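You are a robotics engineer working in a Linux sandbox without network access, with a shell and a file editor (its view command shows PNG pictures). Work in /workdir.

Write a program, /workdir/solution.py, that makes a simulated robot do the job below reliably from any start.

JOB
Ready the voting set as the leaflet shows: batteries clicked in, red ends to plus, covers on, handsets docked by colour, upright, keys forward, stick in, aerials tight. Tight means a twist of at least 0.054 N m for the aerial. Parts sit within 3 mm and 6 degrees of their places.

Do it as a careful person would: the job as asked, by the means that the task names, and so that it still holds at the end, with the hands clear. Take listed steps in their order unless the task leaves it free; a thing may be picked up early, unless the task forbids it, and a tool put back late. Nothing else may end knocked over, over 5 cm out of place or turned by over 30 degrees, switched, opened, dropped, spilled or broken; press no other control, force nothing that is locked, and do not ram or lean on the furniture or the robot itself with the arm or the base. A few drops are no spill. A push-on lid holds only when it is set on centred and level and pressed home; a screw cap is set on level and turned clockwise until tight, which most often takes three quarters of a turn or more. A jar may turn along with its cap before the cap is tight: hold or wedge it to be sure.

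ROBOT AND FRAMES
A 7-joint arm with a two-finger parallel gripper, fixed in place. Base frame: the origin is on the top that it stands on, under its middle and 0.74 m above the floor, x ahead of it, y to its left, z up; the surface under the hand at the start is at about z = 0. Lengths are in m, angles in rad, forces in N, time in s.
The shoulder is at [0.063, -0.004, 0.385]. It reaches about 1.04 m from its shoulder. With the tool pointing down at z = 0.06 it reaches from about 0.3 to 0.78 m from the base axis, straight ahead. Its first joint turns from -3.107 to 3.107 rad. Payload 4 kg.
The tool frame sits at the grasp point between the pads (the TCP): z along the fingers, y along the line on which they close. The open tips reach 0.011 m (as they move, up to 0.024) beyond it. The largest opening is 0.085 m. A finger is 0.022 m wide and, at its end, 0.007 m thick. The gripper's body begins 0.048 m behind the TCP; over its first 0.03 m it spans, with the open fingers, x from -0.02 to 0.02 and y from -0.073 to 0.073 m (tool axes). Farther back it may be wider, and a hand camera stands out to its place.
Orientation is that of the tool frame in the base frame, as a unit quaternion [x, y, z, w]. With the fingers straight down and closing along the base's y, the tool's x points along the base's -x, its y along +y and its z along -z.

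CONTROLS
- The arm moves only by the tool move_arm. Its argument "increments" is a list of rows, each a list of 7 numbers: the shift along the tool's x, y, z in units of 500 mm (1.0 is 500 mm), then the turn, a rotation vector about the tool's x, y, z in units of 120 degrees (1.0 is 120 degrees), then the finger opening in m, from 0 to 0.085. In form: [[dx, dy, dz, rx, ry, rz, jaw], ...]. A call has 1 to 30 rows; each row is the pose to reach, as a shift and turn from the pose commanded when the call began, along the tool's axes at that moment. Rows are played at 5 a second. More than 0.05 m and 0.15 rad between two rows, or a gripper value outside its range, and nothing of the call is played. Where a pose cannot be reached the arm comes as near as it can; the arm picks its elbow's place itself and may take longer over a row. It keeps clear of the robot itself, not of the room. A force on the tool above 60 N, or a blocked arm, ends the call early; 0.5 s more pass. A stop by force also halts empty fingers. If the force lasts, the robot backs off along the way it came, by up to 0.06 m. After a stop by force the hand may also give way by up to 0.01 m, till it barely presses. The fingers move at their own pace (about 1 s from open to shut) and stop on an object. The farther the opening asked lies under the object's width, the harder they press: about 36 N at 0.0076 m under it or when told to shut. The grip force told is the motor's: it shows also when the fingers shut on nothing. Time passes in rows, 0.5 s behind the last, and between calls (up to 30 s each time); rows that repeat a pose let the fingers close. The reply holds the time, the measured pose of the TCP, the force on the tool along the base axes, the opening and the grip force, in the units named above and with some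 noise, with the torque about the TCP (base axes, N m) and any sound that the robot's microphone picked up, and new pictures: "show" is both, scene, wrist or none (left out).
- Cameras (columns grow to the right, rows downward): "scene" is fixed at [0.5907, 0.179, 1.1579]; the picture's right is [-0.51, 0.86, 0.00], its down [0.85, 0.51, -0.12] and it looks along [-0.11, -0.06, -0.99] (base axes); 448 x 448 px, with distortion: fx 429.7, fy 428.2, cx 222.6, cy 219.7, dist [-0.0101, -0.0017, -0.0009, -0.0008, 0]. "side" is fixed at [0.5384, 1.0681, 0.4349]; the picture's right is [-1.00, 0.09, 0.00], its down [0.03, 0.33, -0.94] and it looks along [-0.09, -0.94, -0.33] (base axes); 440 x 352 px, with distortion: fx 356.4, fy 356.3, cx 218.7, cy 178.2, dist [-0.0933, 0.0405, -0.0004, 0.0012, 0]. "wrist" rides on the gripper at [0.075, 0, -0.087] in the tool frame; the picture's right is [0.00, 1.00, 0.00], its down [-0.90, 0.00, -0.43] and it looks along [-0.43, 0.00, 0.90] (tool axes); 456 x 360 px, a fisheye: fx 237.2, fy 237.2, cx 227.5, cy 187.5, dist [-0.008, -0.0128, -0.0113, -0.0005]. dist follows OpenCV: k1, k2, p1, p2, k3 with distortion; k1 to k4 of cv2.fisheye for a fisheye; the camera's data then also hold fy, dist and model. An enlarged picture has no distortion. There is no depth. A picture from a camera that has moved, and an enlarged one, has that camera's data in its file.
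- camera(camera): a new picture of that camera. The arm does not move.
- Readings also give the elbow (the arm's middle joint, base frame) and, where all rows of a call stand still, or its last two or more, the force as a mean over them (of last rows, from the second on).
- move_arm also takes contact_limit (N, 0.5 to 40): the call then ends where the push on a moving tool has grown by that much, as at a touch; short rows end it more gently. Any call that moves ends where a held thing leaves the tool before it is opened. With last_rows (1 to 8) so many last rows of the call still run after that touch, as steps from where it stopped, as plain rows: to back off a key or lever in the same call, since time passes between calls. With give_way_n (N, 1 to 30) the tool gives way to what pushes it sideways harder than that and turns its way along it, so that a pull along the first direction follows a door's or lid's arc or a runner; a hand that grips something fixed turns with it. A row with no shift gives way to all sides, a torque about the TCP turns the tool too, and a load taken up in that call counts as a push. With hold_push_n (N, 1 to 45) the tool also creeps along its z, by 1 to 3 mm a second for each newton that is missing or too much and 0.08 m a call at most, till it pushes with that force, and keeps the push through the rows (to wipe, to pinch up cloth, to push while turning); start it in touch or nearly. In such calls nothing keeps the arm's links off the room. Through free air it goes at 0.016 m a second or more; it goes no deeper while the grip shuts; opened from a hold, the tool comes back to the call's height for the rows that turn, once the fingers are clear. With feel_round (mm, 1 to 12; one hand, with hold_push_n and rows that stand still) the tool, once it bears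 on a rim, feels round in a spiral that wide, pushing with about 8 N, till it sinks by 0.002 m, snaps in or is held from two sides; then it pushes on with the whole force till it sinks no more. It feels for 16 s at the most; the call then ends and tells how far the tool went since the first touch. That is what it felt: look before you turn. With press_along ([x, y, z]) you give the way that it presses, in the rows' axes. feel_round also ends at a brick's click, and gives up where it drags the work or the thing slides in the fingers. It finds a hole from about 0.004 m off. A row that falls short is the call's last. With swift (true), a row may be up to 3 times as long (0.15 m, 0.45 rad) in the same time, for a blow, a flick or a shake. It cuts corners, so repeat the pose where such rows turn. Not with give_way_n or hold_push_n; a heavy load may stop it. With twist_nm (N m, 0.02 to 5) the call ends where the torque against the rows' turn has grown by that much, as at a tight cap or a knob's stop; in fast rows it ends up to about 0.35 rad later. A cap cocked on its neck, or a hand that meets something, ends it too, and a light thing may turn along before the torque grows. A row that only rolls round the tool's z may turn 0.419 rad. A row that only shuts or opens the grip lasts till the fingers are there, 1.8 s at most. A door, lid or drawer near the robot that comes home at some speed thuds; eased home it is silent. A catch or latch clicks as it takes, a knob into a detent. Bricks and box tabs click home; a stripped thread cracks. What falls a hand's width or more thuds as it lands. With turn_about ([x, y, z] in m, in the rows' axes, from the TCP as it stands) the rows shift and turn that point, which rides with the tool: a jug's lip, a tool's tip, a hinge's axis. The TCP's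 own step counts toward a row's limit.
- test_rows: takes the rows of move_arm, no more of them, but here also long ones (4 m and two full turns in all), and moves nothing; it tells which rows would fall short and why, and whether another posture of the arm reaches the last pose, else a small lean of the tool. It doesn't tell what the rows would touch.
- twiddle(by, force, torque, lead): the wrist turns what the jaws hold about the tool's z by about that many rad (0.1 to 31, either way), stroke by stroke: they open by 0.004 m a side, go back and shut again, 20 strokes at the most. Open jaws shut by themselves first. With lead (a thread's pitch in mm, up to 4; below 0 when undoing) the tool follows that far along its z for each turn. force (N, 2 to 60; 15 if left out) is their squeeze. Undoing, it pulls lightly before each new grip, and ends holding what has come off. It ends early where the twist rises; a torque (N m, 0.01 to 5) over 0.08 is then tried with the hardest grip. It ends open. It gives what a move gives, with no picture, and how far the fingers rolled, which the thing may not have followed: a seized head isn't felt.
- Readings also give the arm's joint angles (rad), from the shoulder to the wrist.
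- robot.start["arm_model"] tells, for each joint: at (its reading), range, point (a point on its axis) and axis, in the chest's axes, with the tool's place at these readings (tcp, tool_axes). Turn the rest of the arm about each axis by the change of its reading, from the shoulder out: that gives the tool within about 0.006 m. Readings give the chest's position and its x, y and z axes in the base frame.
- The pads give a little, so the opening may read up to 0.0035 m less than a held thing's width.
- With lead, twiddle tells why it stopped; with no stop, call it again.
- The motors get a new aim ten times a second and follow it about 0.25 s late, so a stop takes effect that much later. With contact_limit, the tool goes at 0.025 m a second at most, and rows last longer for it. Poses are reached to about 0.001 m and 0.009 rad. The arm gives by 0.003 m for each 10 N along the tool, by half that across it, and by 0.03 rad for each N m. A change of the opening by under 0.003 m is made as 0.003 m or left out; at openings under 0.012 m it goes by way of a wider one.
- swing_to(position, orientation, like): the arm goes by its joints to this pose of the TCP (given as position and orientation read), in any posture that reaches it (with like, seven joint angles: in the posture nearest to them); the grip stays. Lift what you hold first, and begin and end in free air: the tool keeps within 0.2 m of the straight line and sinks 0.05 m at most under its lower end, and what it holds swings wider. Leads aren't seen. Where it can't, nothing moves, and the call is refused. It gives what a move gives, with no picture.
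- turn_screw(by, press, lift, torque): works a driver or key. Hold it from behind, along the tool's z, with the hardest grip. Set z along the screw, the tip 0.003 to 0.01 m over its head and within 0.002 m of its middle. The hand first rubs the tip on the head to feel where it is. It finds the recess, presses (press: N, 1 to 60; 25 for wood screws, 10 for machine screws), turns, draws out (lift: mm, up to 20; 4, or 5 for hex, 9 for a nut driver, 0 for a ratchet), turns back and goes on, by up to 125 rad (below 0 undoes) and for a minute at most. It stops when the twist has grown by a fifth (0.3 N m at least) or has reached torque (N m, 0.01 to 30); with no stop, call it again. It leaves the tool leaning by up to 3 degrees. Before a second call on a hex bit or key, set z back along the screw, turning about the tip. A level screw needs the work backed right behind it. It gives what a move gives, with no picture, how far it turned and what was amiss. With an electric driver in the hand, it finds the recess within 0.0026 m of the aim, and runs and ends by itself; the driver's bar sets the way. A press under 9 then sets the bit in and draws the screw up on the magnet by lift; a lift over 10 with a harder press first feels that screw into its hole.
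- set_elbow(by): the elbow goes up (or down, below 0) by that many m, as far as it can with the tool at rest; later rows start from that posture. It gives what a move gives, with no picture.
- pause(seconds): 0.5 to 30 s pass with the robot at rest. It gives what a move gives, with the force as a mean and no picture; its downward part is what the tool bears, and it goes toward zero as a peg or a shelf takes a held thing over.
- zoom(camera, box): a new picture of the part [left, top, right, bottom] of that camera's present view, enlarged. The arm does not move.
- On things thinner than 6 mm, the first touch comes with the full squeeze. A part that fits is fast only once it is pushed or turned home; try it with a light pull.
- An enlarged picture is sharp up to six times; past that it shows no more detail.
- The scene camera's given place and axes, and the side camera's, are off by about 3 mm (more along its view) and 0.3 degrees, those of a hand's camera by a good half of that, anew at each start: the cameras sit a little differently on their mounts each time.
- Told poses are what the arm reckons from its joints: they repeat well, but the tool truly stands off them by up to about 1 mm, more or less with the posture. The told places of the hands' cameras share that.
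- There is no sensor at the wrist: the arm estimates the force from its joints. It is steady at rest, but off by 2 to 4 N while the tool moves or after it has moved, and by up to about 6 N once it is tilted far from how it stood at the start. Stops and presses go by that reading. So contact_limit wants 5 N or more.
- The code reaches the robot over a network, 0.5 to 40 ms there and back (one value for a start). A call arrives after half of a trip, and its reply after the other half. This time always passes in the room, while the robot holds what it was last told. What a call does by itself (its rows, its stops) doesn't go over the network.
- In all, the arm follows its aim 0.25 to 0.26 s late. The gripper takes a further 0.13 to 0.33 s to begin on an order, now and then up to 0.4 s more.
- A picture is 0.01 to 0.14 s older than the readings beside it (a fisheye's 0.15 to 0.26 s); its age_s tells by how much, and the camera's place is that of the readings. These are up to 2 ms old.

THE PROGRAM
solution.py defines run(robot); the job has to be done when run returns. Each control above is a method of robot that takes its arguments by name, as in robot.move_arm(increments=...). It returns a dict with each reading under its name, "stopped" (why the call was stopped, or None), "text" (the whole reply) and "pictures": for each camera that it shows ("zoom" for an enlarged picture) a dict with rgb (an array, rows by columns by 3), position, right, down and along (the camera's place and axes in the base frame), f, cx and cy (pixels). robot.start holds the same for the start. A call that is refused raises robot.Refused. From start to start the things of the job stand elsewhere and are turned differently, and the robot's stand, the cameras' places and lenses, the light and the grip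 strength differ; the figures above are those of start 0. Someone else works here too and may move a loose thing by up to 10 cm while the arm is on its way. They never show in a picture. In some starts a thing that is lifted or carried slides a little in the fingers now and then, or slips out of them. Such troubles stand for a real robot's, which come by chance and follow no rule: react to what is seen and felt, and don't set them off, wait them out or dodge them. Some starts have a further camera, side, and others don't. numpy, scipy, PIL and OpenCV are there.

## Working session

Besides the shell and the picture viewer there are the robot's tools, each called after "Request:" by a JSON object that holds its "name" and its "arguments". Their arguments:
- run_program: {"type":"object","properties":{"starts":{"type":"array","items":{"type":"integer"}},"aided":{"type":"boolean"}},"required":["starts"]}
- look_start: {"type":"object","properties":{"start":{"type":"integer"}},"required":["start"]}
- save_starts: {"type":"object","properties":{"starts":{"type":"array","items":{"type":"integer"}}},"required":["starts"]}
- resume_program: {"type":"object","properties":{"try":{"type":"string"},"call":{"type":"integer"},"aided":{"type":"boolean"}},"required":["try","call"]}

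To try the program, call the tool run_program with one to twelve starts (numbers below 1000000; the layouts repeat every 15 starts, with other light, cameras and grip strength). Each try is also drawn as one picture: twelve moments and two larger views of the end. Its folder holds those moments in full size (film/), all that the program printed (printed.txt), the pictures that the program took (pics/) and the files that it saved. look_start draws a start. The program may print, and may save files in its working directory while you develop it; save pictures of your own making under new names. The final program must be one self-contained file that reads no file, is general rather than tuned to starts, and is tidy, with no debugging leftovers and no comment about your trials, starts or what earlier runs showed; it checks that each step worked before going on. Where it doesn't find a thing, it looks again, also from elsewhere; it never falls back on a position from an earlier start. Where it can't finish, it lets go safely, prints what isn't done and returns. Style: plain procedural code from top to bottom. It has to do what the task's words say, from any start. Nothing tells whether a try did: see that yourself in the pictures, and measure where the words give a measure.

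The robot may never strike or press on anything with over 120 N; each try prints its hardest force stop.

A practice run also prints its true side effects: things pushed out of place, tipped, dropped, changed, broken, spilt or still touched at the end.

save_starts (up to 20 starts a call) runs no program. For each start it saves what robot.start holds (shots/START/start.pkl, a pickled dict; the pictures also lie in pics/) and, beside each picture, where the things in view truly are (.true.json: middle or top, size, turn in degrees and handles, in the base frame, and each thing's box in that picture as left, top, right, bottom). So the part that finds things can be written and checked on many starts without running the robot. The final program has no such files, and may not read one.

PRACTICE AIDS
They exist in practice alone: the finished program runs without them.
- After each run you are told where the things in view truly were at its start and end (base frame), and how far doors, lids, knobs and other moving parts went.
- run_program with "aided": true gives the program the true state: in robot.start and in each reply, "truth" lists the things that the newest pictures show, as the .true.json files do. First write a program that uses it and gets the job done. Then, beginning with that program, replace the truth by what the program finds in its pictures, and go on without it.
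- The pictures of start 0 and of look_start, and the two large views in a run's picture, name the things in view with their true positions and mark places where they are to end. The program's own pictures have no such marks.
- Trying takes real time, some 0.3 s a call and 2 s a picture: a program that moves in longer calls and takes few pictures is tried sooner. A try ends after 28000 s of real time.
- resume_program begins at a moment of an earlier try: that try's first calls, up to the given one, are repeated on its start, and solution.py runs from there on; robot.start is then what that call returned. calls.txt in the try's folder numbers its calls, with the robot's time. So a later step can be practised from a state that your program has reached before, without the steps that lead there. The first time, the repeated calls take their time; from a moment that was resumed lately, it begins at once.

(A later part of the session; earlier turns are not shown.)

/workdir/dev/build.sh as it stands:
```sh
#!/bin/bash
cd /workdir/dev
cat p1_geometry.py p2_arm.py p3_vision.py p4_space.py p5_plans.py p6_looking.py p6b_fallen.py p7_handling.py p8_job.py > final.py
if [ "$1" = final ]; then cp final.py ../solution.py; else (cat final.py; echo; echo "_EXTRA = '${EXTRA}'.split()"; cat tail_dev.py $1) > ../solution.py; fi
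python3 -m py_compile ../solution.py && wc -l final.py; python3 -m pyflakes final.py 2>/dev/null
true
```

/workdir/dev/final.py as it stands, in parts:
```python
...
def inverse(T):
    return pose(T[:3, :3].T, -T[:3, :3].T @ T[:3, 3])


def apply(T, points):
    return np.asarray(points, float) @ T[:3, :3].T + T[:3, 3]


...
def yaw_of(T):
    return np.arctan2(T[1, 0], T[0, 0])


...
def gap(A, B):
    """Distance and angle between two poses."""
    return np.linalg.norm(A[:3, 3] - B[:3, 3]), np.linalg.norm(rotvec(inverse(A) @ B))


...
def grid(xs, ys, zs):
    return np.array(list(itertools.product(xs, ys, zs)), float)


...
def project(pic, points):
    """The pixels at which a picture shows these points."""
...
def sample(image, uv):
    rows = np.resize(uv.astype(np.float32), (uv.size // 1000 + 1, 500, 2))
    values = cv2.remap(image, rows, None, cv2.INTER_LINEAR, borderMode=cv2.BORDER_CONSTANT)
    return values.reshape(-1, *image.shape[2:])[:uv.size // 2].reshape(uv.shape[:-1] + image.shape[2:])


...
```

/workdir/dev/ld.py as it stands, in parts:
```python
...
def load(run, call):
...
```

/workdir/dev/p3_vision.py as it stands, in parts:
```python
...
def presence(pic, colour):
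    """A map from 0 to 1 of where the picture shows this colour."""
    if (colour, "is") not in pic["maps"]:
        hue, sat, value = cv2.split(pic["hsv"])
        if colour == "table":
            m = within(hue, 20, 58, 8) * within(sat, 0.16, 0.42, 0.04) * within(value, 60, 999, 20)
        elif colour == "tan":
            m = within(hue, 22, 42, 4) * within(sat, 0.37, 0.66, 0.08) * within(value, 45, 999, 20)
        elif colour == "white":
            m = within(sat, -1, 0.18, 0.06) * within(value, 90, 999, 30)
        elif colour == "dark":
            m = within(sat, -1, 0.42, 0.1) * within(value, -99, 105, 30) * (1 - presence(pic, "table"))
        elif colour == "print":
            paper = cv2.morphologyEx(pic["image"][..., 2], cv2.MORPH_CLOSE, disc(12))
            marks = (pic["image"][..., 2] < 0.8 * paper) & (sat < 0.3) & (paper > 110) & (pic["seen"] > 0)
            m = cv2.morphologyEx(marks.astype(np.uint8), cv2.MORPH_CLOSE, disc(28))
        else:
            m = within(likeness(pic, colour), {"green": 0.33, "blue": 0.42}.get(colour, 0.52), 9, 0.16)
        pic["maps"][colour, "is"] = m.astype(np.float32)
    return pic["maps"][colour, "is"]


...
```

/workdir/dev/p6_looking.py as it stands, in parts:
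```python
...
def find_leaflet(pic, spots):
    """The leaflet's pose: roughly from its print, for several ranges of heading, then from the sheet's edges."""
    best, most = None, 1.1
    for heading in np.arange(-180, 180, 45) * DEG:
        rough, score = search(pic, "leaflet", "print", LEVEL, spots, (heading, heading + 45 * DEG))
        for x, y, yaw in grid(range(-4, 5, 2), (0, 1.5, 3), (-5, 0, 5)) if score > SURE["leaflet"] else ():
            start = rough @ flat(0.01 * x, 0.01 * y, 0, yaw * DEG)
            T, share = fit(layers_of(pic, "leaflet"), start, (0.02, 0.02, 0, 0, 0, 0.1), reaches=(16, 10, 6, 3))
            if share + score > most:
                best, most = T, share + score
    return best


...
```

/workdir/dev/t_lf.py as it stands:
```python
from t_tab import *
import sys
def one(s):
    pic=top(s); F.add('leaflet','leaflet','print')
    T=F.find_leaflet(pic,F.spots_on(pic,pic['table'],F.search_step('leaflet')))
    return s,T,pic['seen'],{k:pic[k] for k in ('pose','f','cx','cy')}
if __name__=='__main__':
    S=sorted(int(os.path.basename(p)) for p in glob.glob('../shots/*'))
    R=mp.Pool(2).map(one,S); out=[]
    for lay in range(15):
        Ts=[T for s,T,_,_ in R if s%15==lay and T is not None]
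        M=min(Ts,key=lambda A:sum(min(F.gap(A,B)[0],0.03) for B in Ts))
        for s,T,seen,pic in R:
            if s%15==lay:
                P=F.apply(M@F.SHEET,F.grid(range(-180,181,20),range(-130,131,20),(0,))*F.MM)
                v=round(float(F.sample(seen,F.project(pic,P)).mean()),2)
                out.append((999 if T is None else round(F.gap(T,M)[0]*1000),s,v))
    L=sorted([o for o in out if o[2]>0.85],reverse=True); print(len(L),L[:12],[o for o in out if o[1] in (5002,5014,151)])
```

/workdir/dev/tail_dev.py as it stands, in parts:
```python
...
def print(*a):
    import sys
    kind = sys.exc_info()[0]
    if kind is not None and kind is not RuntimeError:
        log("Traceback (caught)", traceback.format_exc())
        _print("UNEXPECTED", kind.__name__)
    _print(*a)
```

```bash
cd /workdir/dev; cat /tmp/bash_jobs.1000/2a431b2fe63a/stderr; cat > t_lf5.py <<'E'
from t_tab import *
R=pickle.load(open('/tmp/lf4.pkl','rb')); from t_lf4 import LIMS
E={k:[] for k in range(len(LIMS))}
for lay in range(15):
    Ts=[r[1] for r in R if r[0]%15==lay and r[1] is not None]
    M=min(Ts,key=lambda A:sum(min(F.gap(A,B)[0],0.03) for B in Ts))
    for s,T,seen,pic,ro in R:
        if s%15!=lay: continue
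        P=F.apply(M@F.SHEET,F.grid(range(-180,181,20),range(-130,131,20),(0,))*F.MM)
        v=float(F.sample(seen.astype(np.float32),F.project(pic,P)).mean())
        if v<0.85: continue
        for k,c in enumerate(ro):
            c=[(F.inverse(M)@T,sc) for T,sc in c if T is not None and sc>0.45]
            if not c: E[k].append((999,999,999,0,s)); continue
            D,sc=min(c,key=lambda x:np.hypot(x[0][0,3],2*x[0][1,3])+0.3*abs(F.yaw_of(x[0])))
            E[k].append((D[0,3]*1000,D[1,3]*1000,F.yaw_of(D)/F.DEG,sc,s))
np.set_printoptions(suppress=True,precision=1,linewidth=150)
for k,l in enumerate(LIMS):
    A=np.array(E[k]); print(l,len(A)); print(np.percentile(A[:,:4]*[1,1,1,100],[0,2,10,50,90,98,100],axis=0).T)
    print(A[np.argsort(-np.hypot(A[:,0],2*A[:,1]))[:5]].round())
E
python3 t_lf5.py
```

```text
real	9m47.925s
user	18m33.176s
sys	0m3.600s
(0.3, 0) 81
[[-69.9 -42.7 -27.2  -7.4   7.3  10.7  14.4]
 [-52.7 -32.9 -23.8 -16.   -5.7  36.5  43. ]
 [-27.8 -11.2  -6.5  -2.3   0.1   1.7   2.1]
 [ 63.   64.4  68.8  80.4  87.1  92.7  94. ]]
[[ -24.  -53.   -1.    1. 5018.]
 [   1.   43.   -2.    1. 5091.]
 [ -27.   38.  -14.    1. 5039.]
 [ -54.  -23.   -6.    1. 5011.]
 [  -8.   35.  -10.    1.   16.]]
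(0.24, 0) 81
[[-37.7 -23.6 -19.9  -8.8   6.3  12.2  14.7]
 [-30.3 -19.8 -14.4  -1.5   9.6  33.2  47.6]
 [-10.5  -8.9  -3.9  -1.4   3.    4.8   5.4]
 [ 70.   72.8  78.6  85.8  93.3  96.4  97.5]]
[[  -4.   48.  -11.    1.    1.]
 [  -4.   39.   -1.    1. 5035.]
 [ -18.  -30.   -4.    1. 5089.]
 [   2.   30.   -8.    1. 5011.]
 [ -23.  -25.   -4.    1. 5018.]]
(0.2, 0) 81
[[-34.3 -21.9 -15.8  -3.7  11.3  15.2  17.6]
 [-26.4 -11.6  -6.2   4.6  18.2  32.3  39.5]
 [ -9.   -7.4  -3.9  -0.4   4.3   6.5   7.5]
 [ 68.8  73.   78.   84.9  92.2  96.5  98.6]]
[[  -9.   40.   -6.    1. 5006.]
 [  -1.   34.   -2.    1. 5035.]
 [   1.   31.    6.    1. 5000.]
 [   2.   30.   -8.    1. 5011.]
 [ -22.  -26.   -4.    1. 5018.]]
(0.17, 0) 81
[[-27.5 -20.8 -14.7  -0.9  13.1  17.6  20.5]
 [-26.4 -10.2  -6.2   6.9  21.3  32.5  39.5]
 [ -9.   -6.5  -3.4   0.5   4.9   7.7   9. ]
 [ 62.6  72.9  79.3  84.7  91.   96.5  98.6]]
[[  -9.   40.   -6.    1. 5006.]
 [  -1.   34.   -2.    1. 5035.]
 [  -1.   32.   -8.    1. 5011.]
 [  13.   28.    5.    1. 5000.]
 [ -22.  -26.   -4.    1. 5018.]]
```

```bash
cd /workdir/dev; sed -i 's/(pic\["image"\]\[..., 2\] < 0.8 \* paper) & (sat < 0.3)/(pic["image"][..., 2] < 0.8 * paper) \& (sat < 0.21)/' p3_vision.py
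sed -i 's/grid(range(-4, 5, 2), (0, 1.5, 3), (-5, 0, 5))/grid((-2, 0, 2), (-4.5, -3, -1.5, 0, 1.5, 3), (-5, 0, 5))/' p6_looking.py; grep -n "0.8 \* paper" p3_vision.py; grep -n "for x, y, yaw in grid" p6_looking.py; ./build.sh; time timeout 560 python3 t_lf.py
```

```text
107:            marks = (pic["image"][..., 2] < 0.8 * paper) & (sat < 0.21) & (paper > 110) & (pic["seen"] > 0)
135:        for x, y, yaw in grid((-2, 0, 2), (-4.5, -3, -1.5, 0, 1.5, 3), (-5, 0, 5)) if score > SURE["leaflet"] else ():
2554 final.py
81 [(18, 5094, 0.94), (13, 5098, 0.96), (12, 2, 0.97), (11, 5084, 1.0), (11, 5029, 0.98), (11, 5024, 1.0), (10, 5047, 1.0), (10, 5040, 1.0), (10, 5014, 1.0), (9, 5093, 1.0), (9, 5061, 1.0), (9, 5033, 1.0)] [(4, 151, 1.0), (10, 5014, 1.0), (6, 5002, 1.0)]
real	5m28.898s
user	10m34.284s
sys	0m6.495s
```

Request:
{"name": "run_program", "arguments": {"starts": [151,5002,5014,5058,5001,5000,5023,5021,5078,5034,5039,5038]}}

```text
start 151: the program ran to its end; ended at 1473 s after 1039 calls; force stops 0; side effects: none; picture: runs/057_start151/film.png
truly, at the start (base frame, m): voting dock middle [0.399, -0.06, 0.027], turned -134.0 degrees; blue voting handset middle [0.269, -0.001, 0.012], turned -154.0 degrees; green voting handset middle [0.153, -0.148, 0.012], turned -149.0 degrees; orange voting handset middle [0.387, 0.119, 0.012], turned -135.0 degrees; battery middle [0.556, 0.467, 0.007], turned -142.0 degrees; battery middle [0.454, 0.382, 0.007], turned -83.0 degrees; blue battery cover middle [0.749, 0.225, 0.006], turned -170.0 degrees; battery middle [0.314, 0.14, 0.007], turned -59.0 degrees; battery middle [0.679, 0.363, 0.007], turned -31.0 degrees; green battery cover middle [0.609, 0.044, 0.006], turned -156.0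 degrees; battery middle [0.696, -0.047, 0.007], turned -13.0 degrees; battery middle [0.21, 0.076, 0.007], turned -137.0 degrees; orange battery cover middle [0.71, 0.122, 0.006], turned -117.0 degrees; aerial middle [0.253, -0.221, 0.05], turned -128.0 degrees; aerial middle [0.192, -0.3, 0.05], turned -128.0 degrees; receiver stick middle [0.223, -0.26, 0.035], turned -128.0 degrees
truly, at the end (base frame, m): voting dock middle [0.399, -0.06, 0.027], turned -134.0 degrees; blue voting handset middle [0.443, 0.009, 0.083], turned -44.0 degrees; green voting handset middle [0.387, -0.049, 0.083], turned -44.0 degrees; orange voting handset middle [0.332, -0.106, 0.083], turned -44.0 degrees; battery middle [0.394, -0.043, 0.086], turned 22.0 degrees; battery middle [0.338, -0.1, 0.086], turned -133.0 degrees; blue battery cover middle [0.447, 0.005, 0.086], turned -26.0 degrees; battery middle [0.326, -0.113, 0.086], turned 45.0 degrees; battery middle [0.437, 0.002, 0.086], turned 30.0 degrees; green battery cover middle [0.392, -0.053, 0.086], turned -127.0 degrees; battery middle [0.381, -0.056, 0.086], turned 44.0 degrees; battery middle [0.449, 0.015, 0.086], turned -133.0 degrees; orange battery cover middle [0.336, -0.111, 0.086], turned 33.0 degrees; aerial middle [0.511, -0.005, 0.091], turned -87.0 degrees; aerial middle [0.347, -0.173, 0.091], turned -87.0 degrees; receiver stick middle [0.4, -0.116, 0.058], turned -134.0 degrees
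The voting set is ready.

start 5002: the program ran to its end; ended at 1749 s after 1209 calls; force stops 0; side effects: none; picture: runs/057_start5002/film.png
truly, at the start (base frame, m): voting dock middle [0.475, 0.073, 0.027], turned -151.0 degrees; blue voting handset middle [0.336, 0.133, 0.012], turned -139.0 degrees; green voting handset middle [0.258, 0.171, 0.012], turned -142.0 degrees; orange voting handset middle [0.374, 0.389, 0.012], turned -32.0 degrees; battery middle [0.586, 0.506, 0.007], turned -13.0 degrees; battery middle [0.445, 0.229, 0.007], turned 19.0 degrees; blue battery cover middle [0.815, 0.375, 0.006], turned -161.0 degrees; battery middle [0.678, 0.349, 0.007], turned 30.0 degrees; battery middle [0.494, 0.281, 0.007], turned 14.0 degrees; green battery cover middle [0.621, 0.261, 0.006], turned -119.0 degrees; battery middle [0.746, 0.429, 0.007], turned 141.0 degrees; battery middle [0.479, 0.437, 0.007], turned 8.0 degrees; orange battery cover middle [0.743, 0.247, 0.006], turned 160.0 degrees; aerial middle [0.289, -0.09, 0.05], turned -119.0 degrees; aerial middle [0.241, -0.177, 0.05], turned -119.0 degrees; receiver stick middle [0.265, -0.133, 0.035], turned -119.0 degrees
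truly, at the end (base frame, m): voting dock middle [0.475, 0.073, 0.027], turned -151.0 degrees; blue voting handset middle [0.538, 0.125, 0.083], turned -61.0 degrees; green voting handset middle [0.468, 0.087, 0.083], turned -61.0 degrees; orange voting handset middle [0.397, 0.048, 0.083], turned -62.0 degrees; battery middle [0.53, 0.121, 0.086], turned 27.0 degrees; battery middle [0.46, 0.082, 0.086], turned 27.0 degrees; blue battery cover middle [0.54, 0.12, 0.086], turned -117.0 degrees; battery middle [0.476, 0.091, 0.086], turned 21.0 degrees; battery middle [0.389, 0.043, 0.086], turned -153.0 degrees; green battery cover middle [0.471, 0.081, 0.086], turned -53.0 degrees; battery middle [0.546, 0.129, 0.086], turned -151.0 degrees; battery middle [0.405, 0.052, 0.086], turned -151.0 degrees; orange battery cover middle [0.4, 0.043, 0.086], turned 67.0 degrees; aerial middle [0.393, -0.021, 0.091], turned -102.0 degrees; aerial middle [0.598, 0.093, 0.091], turned -103.0 degrees; receiver stick middle [0.459, 0.018, 0.058], turned -151.0 degrees
batteries in the orange handset: the battery 2 slipped out of the fingers
batteries in the orange handset: the battery 2 did not click in
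The voting set is ready.

start 5014: the program ran to its end; ended at 1644 s after 1163 calls; force stops 0; side effects: none; picture: runs/057_start5014/film.png
truly, at the start (base frame, m): voting dock middle [0.67, -0.14, 0.027], turned 134.0 degrees; blue voting handset middle [0.638, -0.263, 0.012], turned -44.0 degrees; green voting handset middle [0.544, -0.407, 0.012], turned -73.0 degrees; orange voting handset middle [0.475, -0.172, 0.012], turned 84.0 degrees; battery middle [0.289, -0.13, 0.007], turned -24.0 degrees; battery middle [0.364, 0.082, 0.007], turned -159.0 degrees; blue battery cover middle [0.313, 0.182, 0.006], turned -68.0 degrees; battery middle [0.366, -0.305, 0.007], turned 141.0 degrees; battery middle [0.195, -0.189, 0.007], turned 106.0 degrees; green battery cover middle [0.481, 0.056, 0.006], turned 74.0 degrees; battery middle [0.507, -0.039, 0.007], turned 106.0 degrees; battery middle [0.387, 0.22, 0.007], turned -104.0 degrees; orange battery cover middle [0.477, 0.197, 0.006], turned -14.0 degrees; aerial middle [0.746, -0.32, 0.05], turned -45.0 degrees; aerial middle [0.817, -0.39, 0.05], turned -45.0 degrees; receiver stick middle [0.781, -0.355, 0.035], turned -45.0 degrees
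truly, at the end (base frame, m): voting dock middle [0.67, -0.14, 0.027], turned 134.0 degrees; blue voting handset middle [0.738, -0.186, 0.083], turned -136.0 degrees; green voting handset middle [0.682, -0.129, 0.083], turned -136.0 degrees; orange voting handset middle [0.626, -0.071, 0.083], turned -136.0 degrees; battery middle [0.744, -0.193, 0.086], turned 134.0 degrees; battery middle [0.676, -0.123, 0.086], turned 137.0 degrees; blue battery cover middle [0.734, -0.19, 0.086], turned -130.0 degrees; battery middle [0.632, -0.078, 0.086], turned 135.0 degrees; battery middle [0.731, -0.18, 0.086], turned -22.0 degrees; green battery cover middle [0.678, -0.133, 0.086], turned -140.0 degrees; battery middle [0.619, -0.065, 0.086], turned -46.0 degrees; battery middle [0.688, -0.136, 0.086], turned 135.0 degrees; orange battery cover middle [0.621, -0.076, 0.086], turned 78.0 degrees; aerial middle [0.722, -0.253, 0.091], turned -43.0 degrees; aerial middle [0.558, -0.086, 0.091], turned -45.0 degrees; receiver stick middle [0.614, -0.139, 0.059], turned 135.0 degrees
the orange cover: the orange cover was not between the fingers
the stick: the stick does not show clearly
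the stick: the stick was not between the fingers
The voting set is ready.

start 5058: the program ran to its end; ended at 1561 s after 1108 calls; force stops 0; side effects: none; picture: runs/057_start5058/film.png
truly, at the start (base frame, m): voting dock middle [0.46, -0.027, 0.027], turned 35.0 degrees; blue voting handset middle [0.286, 0.04, 0.012], turned -74.0 degrees; green voting handset middle [0.183, -0.053, 0.012], turned -132.0 degrees; orange voting handset middle [0.386, 0.139, 0.012], turned -61.0 degrees; battery middle [0.602, 0.07, 0.007], turned -54.0 degrees; battery middle [0.455, 0.403, 0.007], turned 177.0 degrees; blue battery cover middle [0.784, 0.194, 0.006], turned 87.0 degrees; battery middle [0.35, 0.274, 0.007], turned -50.0 degrees; battery middle [0.547, 0.393, 0.007], turned -178.0 degrees; green battery cover middle [0.562, 0.154, 0.006], turned -116.0 degrees; battery middle [0.428, 0.284, 0.007], turned -141.0 degrees; battery middle [0.679, 0.175, 0.007], turned -170.0 degrees; orange battery cover middle [0.734, 0.291, 0.006], turned 79.0 degrees; aerial middle [0.238, -0.186, 0.05], turned -124.0 degrees; aerial middle [0.183, -0.269, 0.05], turned -124.0 degrees; receiver stick middle [0.211, -0.228, 0.035], turned -124.0 degrees
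truly, at the end (base frame, m): voting dock middle [0.459, -0.027, 0.027], turned 35.0 degrees; blue voting handset middle [0.402, -0.086, 0.083], turned 125.0 degrees; green voting handset middle [0.468, -0.041, 0.083], turned 125.0 degrees; orange voting handset middle [0.535, 0.006, 0.083], turned 125.0 degrees; battery middle [0.409, -0.08, 0.086], turned 35.0 degrees; battery middle [0.46, -0.045, 0.086], turned 36.0 degrees; blue battery cover middle [0.399, -0.081, 0.086], turned -57.0 degrees; battery middle [0.542, 0.011, 0.086], turned 36.0 degrees; battery middle [0.475, -0.035, 0.086], turned -145.0 degrees; green battery cover middle [0.465, -0.036, 0.086], turned 126.0 degrees; battery middle [0.527, 0.001, 0.086], turned 35.0 degrees; battery middle [0.394, -0.091, 0.086], turned -145.0 degrees; orange battery cover middle [0.531, 0.011, 0.086], turned -66.0 degrees; aerial middle [0.339, -0.059, 0.091], turned -54.0 degrees; aerial middle [0.532, 0.074, 0.091], turned 36.0 degrees; receiver stick middle [0.47, 0.029, 0.058], turned -145.0 degrees
batteries in the blue handset: the battery 3 slipped out of the fingers
batteries in the blue handset: the battery 3 slipped out of the fingers
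docking the orange handset: the orange handset slipped out of the fingers
The voting set is ready.

start 5001: the program ran to its end; ended at 1582 s after 1137 calls; force stops 0; side effects: none; picture: runs/057_start5001/film.png
truly, at the start (base frame, m): voting dock middle [0.483, 0.014, 0.027], turned -134.0 degrees; blue voting handset middle [0.355, 0.058, 0.012], turned -143.0 degrees; green voting handset middle [0.233, 0.104, 0.012], turned -108.0 degrees; orange voting handset middle [0.449, 0.195, 0.012], turned -129.0 degrees; battery middle [0.693, 0.502, 0.007], turned 173.0 degrees; battery middle [0.67, 0.267, 0.007], turned 67.0 degrees; blue battery cover middle [0.789, 0.3, 0.006], turned -66.0 degrees; battery middle [0.336, 0.212, 0.007], turned -155.0 degrees; battery middle [0.725, 0.09, 0.007], turned 142.0 degrees; green battery cover middle [0.607, 0.185, 0.006], turned 101.0 degrees; battery middle [0.396, 0.386, 0.007], turned -93.0 degrees; battery middle [0.5, 0.347, 0.007], turned 174.0 degrees; orange battery cover middle [0.744, 0.168, 0.006], turned 45.0 degrees; aerial middle [0.314, -0.065, 0.05], turned -128.0 degrees; aerial middle [0.253, -0.144, 0.05], turned -128.0 degrees; receiver stick middle [0.283, -0.104, 0.035], turned -128.0 degrees
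truly, at the end (base frame, m): voting dock middle [0.483, 0.014, 0.027], turned -134.0 degrees; blue voting handset middle [0.527, 0.083, 0.083], turned -44.0 degrees; green voting handset middle [0.472, 0.025, 0.083], turned -45.0 degrees; orange voting handset middle [0.416, -0.034, 0.083], turned -43.0 degrees; battery middle [0.533, 0.09, 0.086], turned -129.0 degrees; battery middle [0.479, 0.031, 0.086], turned 46.0 degrees; blue battery cover middle [0.531, 0.079, 0.086], turned 18.0 degrees; battery middle [0.422, -0.028, 0.086], turned -150.0 degrees; battery middle [0.521, 0.077, 0.086], turned 38.0 degrees; green battery cover middle [0.476, 0.02, 0.086], turned -149.0 degrees; battery middle [0.466, 0.018, 0.086], turned -134.0 degrees; battery middle [0.41, -0.041, 0.086], turned -123.0 degrees; orange battery cover middle [0.42, -0.038, 0.086], turned 51.0 degrees; aerial middle [0.433, -0.1, 0.091], turned -128.0 degrees; aerial middle [0.594, 0.069, 0.091], turned -144.0 degrees; receiver stick middle [0.484, -0.043, 0.058], turned -133.0 degrees
batteries in the green handset: the battery 6 slipped out of the fingers
The voting set is ready.

start 5000: the program ran to its end; ended at 1460 s after 1049 calls; force stops 0; side effects: none; picture: runs/057_start5000/film.png
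truly, at the start (base frame, m): voting dock middle [0.66, -0.171, 0.027], turned -52.0 degrees; blue voting handset middle [0.559, -0.303, 0.012], turned 132.0 degrees; green voting handset middle [0.667, -0.402, 0.012], turned -47.0 degrees; orange voting handset middle [0.456, -0.187, 0.012], turned -45.0 degrees; battery middle [0.29, 0.225, 0.007], turned -123.0 degrees; battery middle [0.453, 0.176, 0.007], turned -18.0 degrees; blue battery cover middle [0.304, 0.128, 0.006], turned 80.0 degrees; battery middle [0.51, 0.042, 0.007], turned -25.0 degrees; battery middle [0.272, -0.124, 0.007], turned -131.0 degrees; green battery cover middle [0.483, -0.038, 0.006], turned -106.0 degrees; battery middle [0.354, -0.204, 0.007], turned -127.0 degrees; battery middle [0.48, -0.325, 0.007], turned 50.0 degrees; orange battery cover middle [0.409, 0.091, 0.006], turned -43.0 degrees; aerial middle [0.72, -0.36, 0.05], turned -41.0 degrees; aerial middle [0.795, -0.426, 0.05], turned -41.0 degrees; receiver stick middle [0.758, -0.393, 0.035], turned -41.0 degrees
truly, at the end (base frame, m): voting dock middle [0.635, -0.162, 0.027], turned -56.0 degrees; blue voting handset middle [0.577, -0.105, 0.083], turned 31.0 degrees; green voting handset middle [0.623, -0.171, 0.083], turned 31.0 degrees; orange voting handset middle [0.667, -0.237, 0.083], turned 31.0 degrees; battery middle [0.583, -0.112, 0.086], turned 124.0 degrees; battery middle [0.628, -0.178, 0.086], turned -56.0 degrees; blue battery cover middle [0.582, -0.102, 0.086], turned 20.0 degrees; battery middle [0.618, -0.163, 0.086], turned -56.0 degrees; battery middle [0.572, -0.097, 0.086], turned -56.0 degrees; green battery cover middle [0.628, -0.167, 0.086], turned 45.0 degrees; battery middle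 [0.662, -0.23, 0.086], turned -55.0 degrees; battery middle [0.672, -0.245, 0.086], turned -56.0 degrees; orange battery cover middle [0.672, -0.234, 0.086], turned -55.0 degrees; aerial middle [0.604, -0.041, 0.091], turned -10.0 degrees; aerial middle [0.735, -0.235, 0.091], turned 38.0 degrees; receiver stick middle [0.691, -0.172, 0.058], turned -56.0 degrees
The voting set is ready.

start 5023: the program ran to its end; ended at 1683 s after 1213 calls; force stops 0; side effects: none; picture: runs/057_start5023/film.png
truly, at the start (base frame, m): voting dock middle [0.399, -0.008, 0.027], turned -150.0 degrees; blue voting handset middle [0.31, 0.113, 0.012], turned -133.0 degrees; green voting handset middle [0.17, 0.138, 0.012], turned -168.0 degrees; orange voting handset middle [0.344, 0.262, 0.012], turned -124.0 degrees; battery middle [0.792, 0.236, 0.007], turned 143.0 degrees; battery middle [0.29, 0.378, 0.007], turned -164.0 degrees; blue battery cover middle [0.686, 0.462, 0.006], turned 157.0 degrees; battery middle [0.478, 0.426, 0.007], turned -88.0 degrees; battery middle [0.699, 0.091, 0.007], turned -159.0 degrees; green battery cover middle [0.535, 0.182, 0.006], turned -94.0 degrees; battery middle [0.723, 0.17, 0.007], turned 41.0 degrees; battery middle [0.263, 0.182, 0.007], turned 150.0 degrees; orange battery cover middle [0.621, 0.126, 0.006], turned -150.0 degrees; aerial middle [0.27, -0.168, 0.05], turned -165.0 degrees; aerial middle [0.173, -0.194, 0.05], turned -165.0 degrees; receiver stick middle [0.221, -0.181, 0.035], turned -165.0 degrees
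truly, at the end (base frame, m): voting dock middle [0.399, -0.008, 0.027], turned -150.0 degrees; blue voting handset middle [0.461, 0.046, 0.083], turned -61.0 degrees; green voting handset middle [0.391, 0.005, 0.083], turned -60.0 degrees; orange voting handset middle [0.322, -0.033, 0.083], turned -61.0 degrees; battery middle [0.469, 0.05, 0.086], turned 30.0 degrees; battery middle [0.314, -0.038, 0.086], turned -150.0 degrees; blue battery cover middle [0.464, 0.041, 0.086], turned 155.0 degrees; battery middle [0.383, 0.0, 0.086], turned -145.0 degrees; battery middle [0.453, 0.041, 0.086], turned 30.0 degrees; green battery cover middle [0.394, 0.0, 0.086], turned -51.0 degrees; battery middle [0.399, 0.009, 0.086], turned -150.0 degrees; battery middle [0.33, -0.029, 0.086], turned -150.0 degrees; orange battery cover middle [0.325, -0.039, 0.086], turned -35.0 degrees; aerial middle [0.318, -0.103, 0.091], turned 167.0 degrees; aerial middle [0.521, 0.014, 0.091], turned -58.0 degrees; receiver stick middle [0.384, -0.063, 0.058], turned -150.0 degrees
batteries in the green handset: the battery 1 was not between the fingers
batteries in the blue handset: the battery 3 cannot be brought to its place in this grip
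the blue cover: the blue cover does not go in
The voting set is ready.

start 5021: the program did not end by itself; ended at 1184 s after 804 calls; force stops 0; side effects: none; picture: runs/057_start5021/film.png
truly, at the start (base frame, m): voting dock middle [0.513, 0.014, 0.027], turned -144.0 degrees; blue voting handset middle [0.341, 0.106, 0.012], turned 122.0 degrees; green voting handset middle [0.229, -0.002, 0.012], turned -124.0 degrees; orange voting handset middle [0.391, 0.316, 0.012], turned -71.0 degrees; battery middle [0.467, 0.228, 0.007], turned 37.0 degrees; battery middle [0.482, 0.176, 0.007], turned -102.0 degrees; blue battery cover middle [0.783, 0.361, 0.006], turned 89.0 degrees; battery middle [0.752, 0.174, 0.007], turned 28.0 degrees; battery middle [0.565, 0.459, 0.007], turned 34.0 degrees; green battery cover middle [0.616, 0.195, 0.006], turned -45.0 degrees; battery middle [0.805, 0.15, 0.007], turned 35.0 degrees; battery middle [0.513, 0.349, 0.007], turned 136.0 degrees; orange battery cover middle [0.695, 0.244, 0.006], turned -114.0 degrees; aerial middle [0.364, -0.109, 0.05], turned -103.0 degrees; aerial middle [0.342, -0.206, 0.05], turned -103.0 degrees; receiver stick middle [0.353, -0.158, 0.035], turned -103.0 degrees
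truly, at the end (base frame, m): voting dock middle [0.513, 0.014, 0.027], turned -144.0 degrees; blue voting handset middle [0.346, 0.101, 0.012], turned 121.0 degrees; green voting handset middle [0.358, -0.357, 0.012], turned 120.0 degrees; orange voting handset middle [0.378, 0.322, 0.012], turned -73.0 degrees; battery middle [0.37, 0.317, 0.012], turned -72.0 degrees; battery middle [0.364, -0.349, 0.012], turned 120.0 degrees; blue battery cover middle [0.783, 0.361, 0.006], turned 89.0 degrees; battery middle [0.349, -0.358, 0.012], turned 120.0 degrees; battery middle [0.353, 0.108, 0.012], turned 122.0 degrees; green battery cover middle [0.616, 0.195, 0.006], turned -45.0 degrees; battery middle [0.337, 0.099, 0.012], turned 121.0 degrees; battery middle [0.387, 0.322, 0.012], turned -73.0 degrees; orange battery cover middle [0.627, 0.325, 0.015], turned -99.0 degrees; aerial middle [0.364, -0.109, 0.05], turned -103.0 degrees; aerial middle [0.342, -0.206, 0.05], turned -103.0 degrees; receiver stick middle [0.353, -0.158, 0.035], turned -103.0 degrees
batteries in the orange handset: the battery 1 did not click in
batteries in the green handset: the green handset slipped out of the fingers
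batteries in the blue handset: the battery 5 slipped out of the fingers
batteries in the blue handset: the battery 6 slipped out of the fingers
the orange cover: the orange cover slipped out of the fingers
the orange cover: the orange cover has not been found
the orange cover: the orange cover has not been found
the orange cover: the orange cover has not been found
the orange cover: the orange cover has not been found
the orange cover: the orange cover has not been found

start 5078: the program ran to its end; ended at 1668 s after 1126 calls; force stops 0; side effects: none; picture: runs/057_start5078/film.png
truly, at the start (base frame, m): voting dock middle [0.532, -0.01, 0.027], turned -136.0 degrees; blue voting handset middle [0.324, 0.155, 0.012], turned -116.0 degrees; green voting handset middle [0.2, 0.052, 0.012], turned -125.0 degrees; orange voting handset middle [0.452, 0.229, 0.012], turned -25.0 degrees; battery middle [0.586, 0.42, 0.007], turned 54.0 degrees; battery middle [0.644, 0.258, 0.007], turned 21.0 degrees; blue battery cover middle [0.826, 0.295, 0.006], turned 168.0 degrees; battery middle [0.492, 0.409, 0.007], turned 36.0 degrees; battery middle [0.54, 0.369, 0.007], turned 82.0 degrees; green battery cover middle [0.599, 0.189, 0.006], turned -137.0 degrees; battery middle [0.481, 0.32, 0.007], turned -30.0 degrees; battery middle [0.717, 0.296, 0.007], turned 56.0 degrees; orange battery cover middle [0.711, 0.134, 0.006], turned -86.0 degrees; aerial middle [0.343, -0.21, 0.05], turned -155.0 degrees; aerial middle [0.253, -0.253, 0.05], turned -155.0 degrees; receiver stick middle [0.298, -0.232, 0.035], turned -155.0 degrees
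truly, at the end (base frame, m): voting dock middle [0.532, -0.01, 0.027], turned -136.0 degrees; blue voting handset middle [0.579, 0.057, 0.083], turned -46.0 degrees; green voting handset middle [0.521, 0.002, 0.083], turned -46.0 degrees; orange voting handset middle [0.464, -0.054, 0.083], turned -46.0 degrees; battery middle [0.528, 0.008, 0.086], turned -136.0 degrees; battery middle [0.573, 0.05, 0.086], turned 43.0 degrees; blue battery cover middle [0.583, 0.053, 0.086], turned -127.0 degrees; battery middle [0.515, -0.004, 0.086], turned 44.0 degrees; battery middle [0.471, -0.048, 0.086], turned 43.0 degrees; green battery cover middle [0.526, -0.002, 0.086], turned -26.0 degrees; battery middle [0.458, -0.06, 0.086], turned 43.0 degrees; battery middle [0.586, 0.063, 0.086], turned -109.0 degrees; orange battery cover middle [0.468, -0.058, 0.086], turned -127.0 degrees; aerial middle [0.477, -0.121, 0.091], turned -134.0 degrees; aerial middle [0.645, 0.041, 0.091], turned -134.0 degrees; receiver stick middle [0.531, -0.066, 0.058], turned -136.0 degrees
batteries in the orange handset: the battery 1 is no longer where it was
batteries in the orange handset: the battery 3 slipped out of the fingers
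batteries in the orange handset: the battery 3 slipped out of the fingers
docking the orange handset: the orange handset slipped out of the fingers
docking the green handset: the green handset slipped out of the fingers
The voting set is ready.

start 5034: the program ran to its end; ended at 1744 s after 1213 calls; force stops 0; side effects: none; picture: runs/057_start5034/film.png
truly, at the start (base frame, m): voting dock middle [0.47, -0.031, 0.027], turned -118.0 degrees; blue voting handset middle [0.297, 0.038, 0.012], turned -120.0 degrees; green voting handset middle [0.201, -0.152, 0.012], turned -145.0 degrees; orange voting handset middle [0.33, 0.201, 0.012], turned -137.0 degrees; battery middle [0.401, 0.136, 0.007], turned -171.0 degrees; battery middle [0.872, 0.236, 0.007], turned 99.0 degrees; blue battery cover middle [0.686, 0.423, 0.006], turned -41.0 degrees; battery middle [0.69, 0.152, 0.007], turned -50.0 degrees; battery middle [0.689, 0.054, 0.007], turned 169.0 degrees; green battery cover middle [0.6, 0.122, 0.006], turned -132.0 degrees; battery middle [0.758, 0.165, 0.007], turned -34.0 degrees; battery middle [0.444, 0.336, 0.007], turned 85.0 degrees; orange battery cover middle [0.697, 0.233, 0.006], turned -142.0 degrees; aerial middle [0.344, -0.232, 0.05], turned -165.0 degrees; aerial middle [0.247, -0.257, 0.05], turned -165.0 degrees; receiver stick middle [0.296, -0.245, 0.035], turned -165.0 degrees
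truly, at the end (base frame, m): voting dock middle [0.47, -0.031, 0.027], turned -118.0 degrees; blue voting handset middle [0.494, 0.047, 0.083], turned -30.0 degrees; green voting handset middle [0.456, -0.024, 0.083], turned -28.0 degrees; orange voting handset middle [0.418, -0.095, 0.083], turned -29.0 degrees; battery middle [0.424, -0.088, 0.086], turned -14.0 degrees; battery middle [0.49, 0.038, 0.086], turned -118.0 degrees; blue battery cover middle [0.499, 0.044, 0.086], turned 14.0 degrees; battery middle [0.46, -0.016, 0.086], turned 62.0 degrees; battery middle [0.499, 0.054, 0.086], turned -118.0 degrees; green battery cover middle [0.461, -0.026, 0.086], turned -26.0 degrees; battery middle [0.452, -0.032, 0.086], turned 62.0 degrees; battery middle [0.414, -0.103, 0.086], turned 61.0 degrees; orange battery cover middle [0.423, -0.098, 0.086], turned 43.0 degrees; aerial middle [0.451, -0.154, 0.091], turned -158.0 degrees; aerial middle [0.562, 0.052, 0.091], turned -158.0 degrees; receiver stick middle [0.486, -0.086, 0.058], turned -118.0 degrees
batteries in the green handset: the green handset slipped out of the fingers
the orange cover: the orange cover did not click on
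the green cover: the green cover slipped out of the fingers
the blue cover: the blue cover slipped out of the fingers
docking the blue handset: the blue handset slipped out of the fingers
The voting set is ready.

start 5039: the program ran to its end; ended at 1451 s after 1017 calls; force stops 0; side effects: none; picture: runs/057_start5039/film.png
truly, at the start (base frame, m): voting dock middle [0.384, -0.075, 0.027], turned -134.0 degrees; blue voting handset middle [0.21, 0.012, 0.012], turned 124.0 degrees; green voting handset middle [0.129, -0.153, 0.012], turned -111.0 degrees; orange voting handset middle [0.326, 0.179, 0.012], turned -55.0 degrees; battery middle [0.656, 0.323, 0.007], turned -11.0 degrees; battery middle [0.69, 0.022, 0.007], turned -74.0 degrees; blue battery cover middle [0.838, 0.204, 0.006], turned -168.0 degrees; battery middle [0.419, 0.372, 0.007], turned 34.0 degrees; battery middle [0.533, 0.021, 0.007], turned -54.0 degrees; green battery cover middle [0.606, 0.073, 0.006], turned -145.0 degrees; battery middle [0.502, 0.359, 0.007], turned -161.0 degrees; battery middle [0.489, 0.442, 0.007], turned 12.0 degrees; orange battery cover middle [0.639, 0.199, 0.006], turned -68.0 degrees; aerial middle [0.291, -0.25, 0.05], turned -169.0 degrees; aerial middle [0.193, -0.27, 0.05], turned -169.0 degrees; receiver stick middle [0.242, -0.26, 0.035], turned -169.0 degrees
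truly, at the end (base frame, m): voting dock middle [0.384, -0.075, 0.027], turned -134.0 degrees; blue voting handset middle [0.428, -0.007, 0.083], turned -46.0 degrees; green voting handset middle [0.373, -0.064, 0.083], turned -46.0 degrees; orange voting handset middle [0.318, -0.122, 0.083], turned -46.0 degrees; battery middle [0.38, -0.058, 0.086], turned 46.0 degrees; battery middle [0.422, -0.014, 0.086], turned 46.0 degrees; blue battery cover middle [0.432, -0.011, 0.086], turned -84.0 degrees; battery middle [0.312, -0.129, 0.086], turned -134.0 degrees; battery middle [0.434, -0.001, 0.086], turned -134.0 degrees; green battery cover middle [0.377, -0.068, 0.086], turned 169.0 degrees; battery middle [0.324, -0.116, 0.086], turned -134.0 degrees; battery middle [0.367, -0.07, 0.086], turned 46.0 degrees; orange battery cover middle [0.322, -0.126, 0.086], turned 45.0 degrees; aerial middle [0.333, -0.189, 0.091], turned -133.0 degrees; aerial middle [0.496, -0.02, 0.091], turned -87.0 degrees; receiver stick middle [0.386, -0.132, 0.058], turned -134.0 degrees
The voting set is ready.

start 5038: the program ran to its end; ended at 1680 s after 1183 calls; force stops 0; side effects: none; picture: runs/057_start5038/film.png
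truly, at the start (base frame, m): voting dock middle [0.399, -0.008, 0.027], turned -150.0 degrees; blue voting handset middle [0.31, 0.113, 0.012], turned -133.0 degrees; green voting handset middle [0.17, 0.138, 0.012], turned -168.0 degrees; orange voting handset middle [0.344, 0.262, 0.012], turned -124.0 degrees; battery middle [0.792, 0.236, 0.007], turned 143.0 degrees; battery middle [0.29, 0.378, 0.007], turned -164.0 degrees; blue battery cover middle [0.686, 0.462, 0.006], turned 157.0 degrees; battery middle [0.479, 0.426, 0.007], turned -88.0 degrees; battery middle [0.699, 0.091, 0.007], turned -159.0 degrees; green battery cover middle [0.535, 0.182, 0.006], turned -94.0 degrees; battery middle [0.723, 0.17, 0.007], turned 41.0 degrees; battery middle [0.263, 0.181, 0.007], turned 150.0 degrees; orange battery cover middle [0.621, 0.126, 0.006], turned -150.0 degrees; aerial middle [0.269, -0.168, 0.05], turned -165.0 degrees; aerial middle [0.173, -0.195, 0.05], turned -165.0 degrees; receiver stick middle [0.221, -0.181, 0.035], turned -165.0 degrees
truly, at the end (base frame, m): voting dock middle [0.399, -0.008, 0.027], turned -150.0 degrees; blue voting handset middle [0.46, 0.047, 0.083], turned -60.0 degrees; green voting handset middle [0.391, 0.006, 0.083], turned -59.0 degrees; orange voting handset middle [0.322, -0.034, 0.083], turned -60.0 degrees; battery middle [0.468, 0.051, 0.086], turned 18.0 degrees; battery middle [0.315, -0.039, 0.086], turned -148.0 degrees; blue battery cover middle [0.463, 0.041, 0.086], turned 120.0 degrees; battery middle [0.399, 0.01, 0.086], turned 155.0 degrees; battery middle [0.453, 0.042, 0.086], turned 30.0 degrees; green battery cover middle [0.394, 0.001, 0.086], turned -61.0 degrees; battery middle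 [0.384, 0.001, 0.086], turned -140.0 degrees; battery middle [0.33, -0.03, 0.086], turned -148.0 degrees; orange battery cover middle [0.325, -0.04, 0.086], turned -60.0 degrees; aerial middle [0.521, 0.015, 0.091], turned 168.0 degrees; aerial middle [0.319, -0.103, 0.091], turned -111.0 degrees; receiver stick middle [0.384, -0.062, 0.058], turned -150.0 degrees
batteries in the orange handset: the battery 4 does not show clearly
docking the green handset: the green handset slipped out of the fingers
docking the blue handset: the blue handset slipped out of the fingers
the left aerial: the aerial 2 slipped out of the fingers
The voting set is ready.
```

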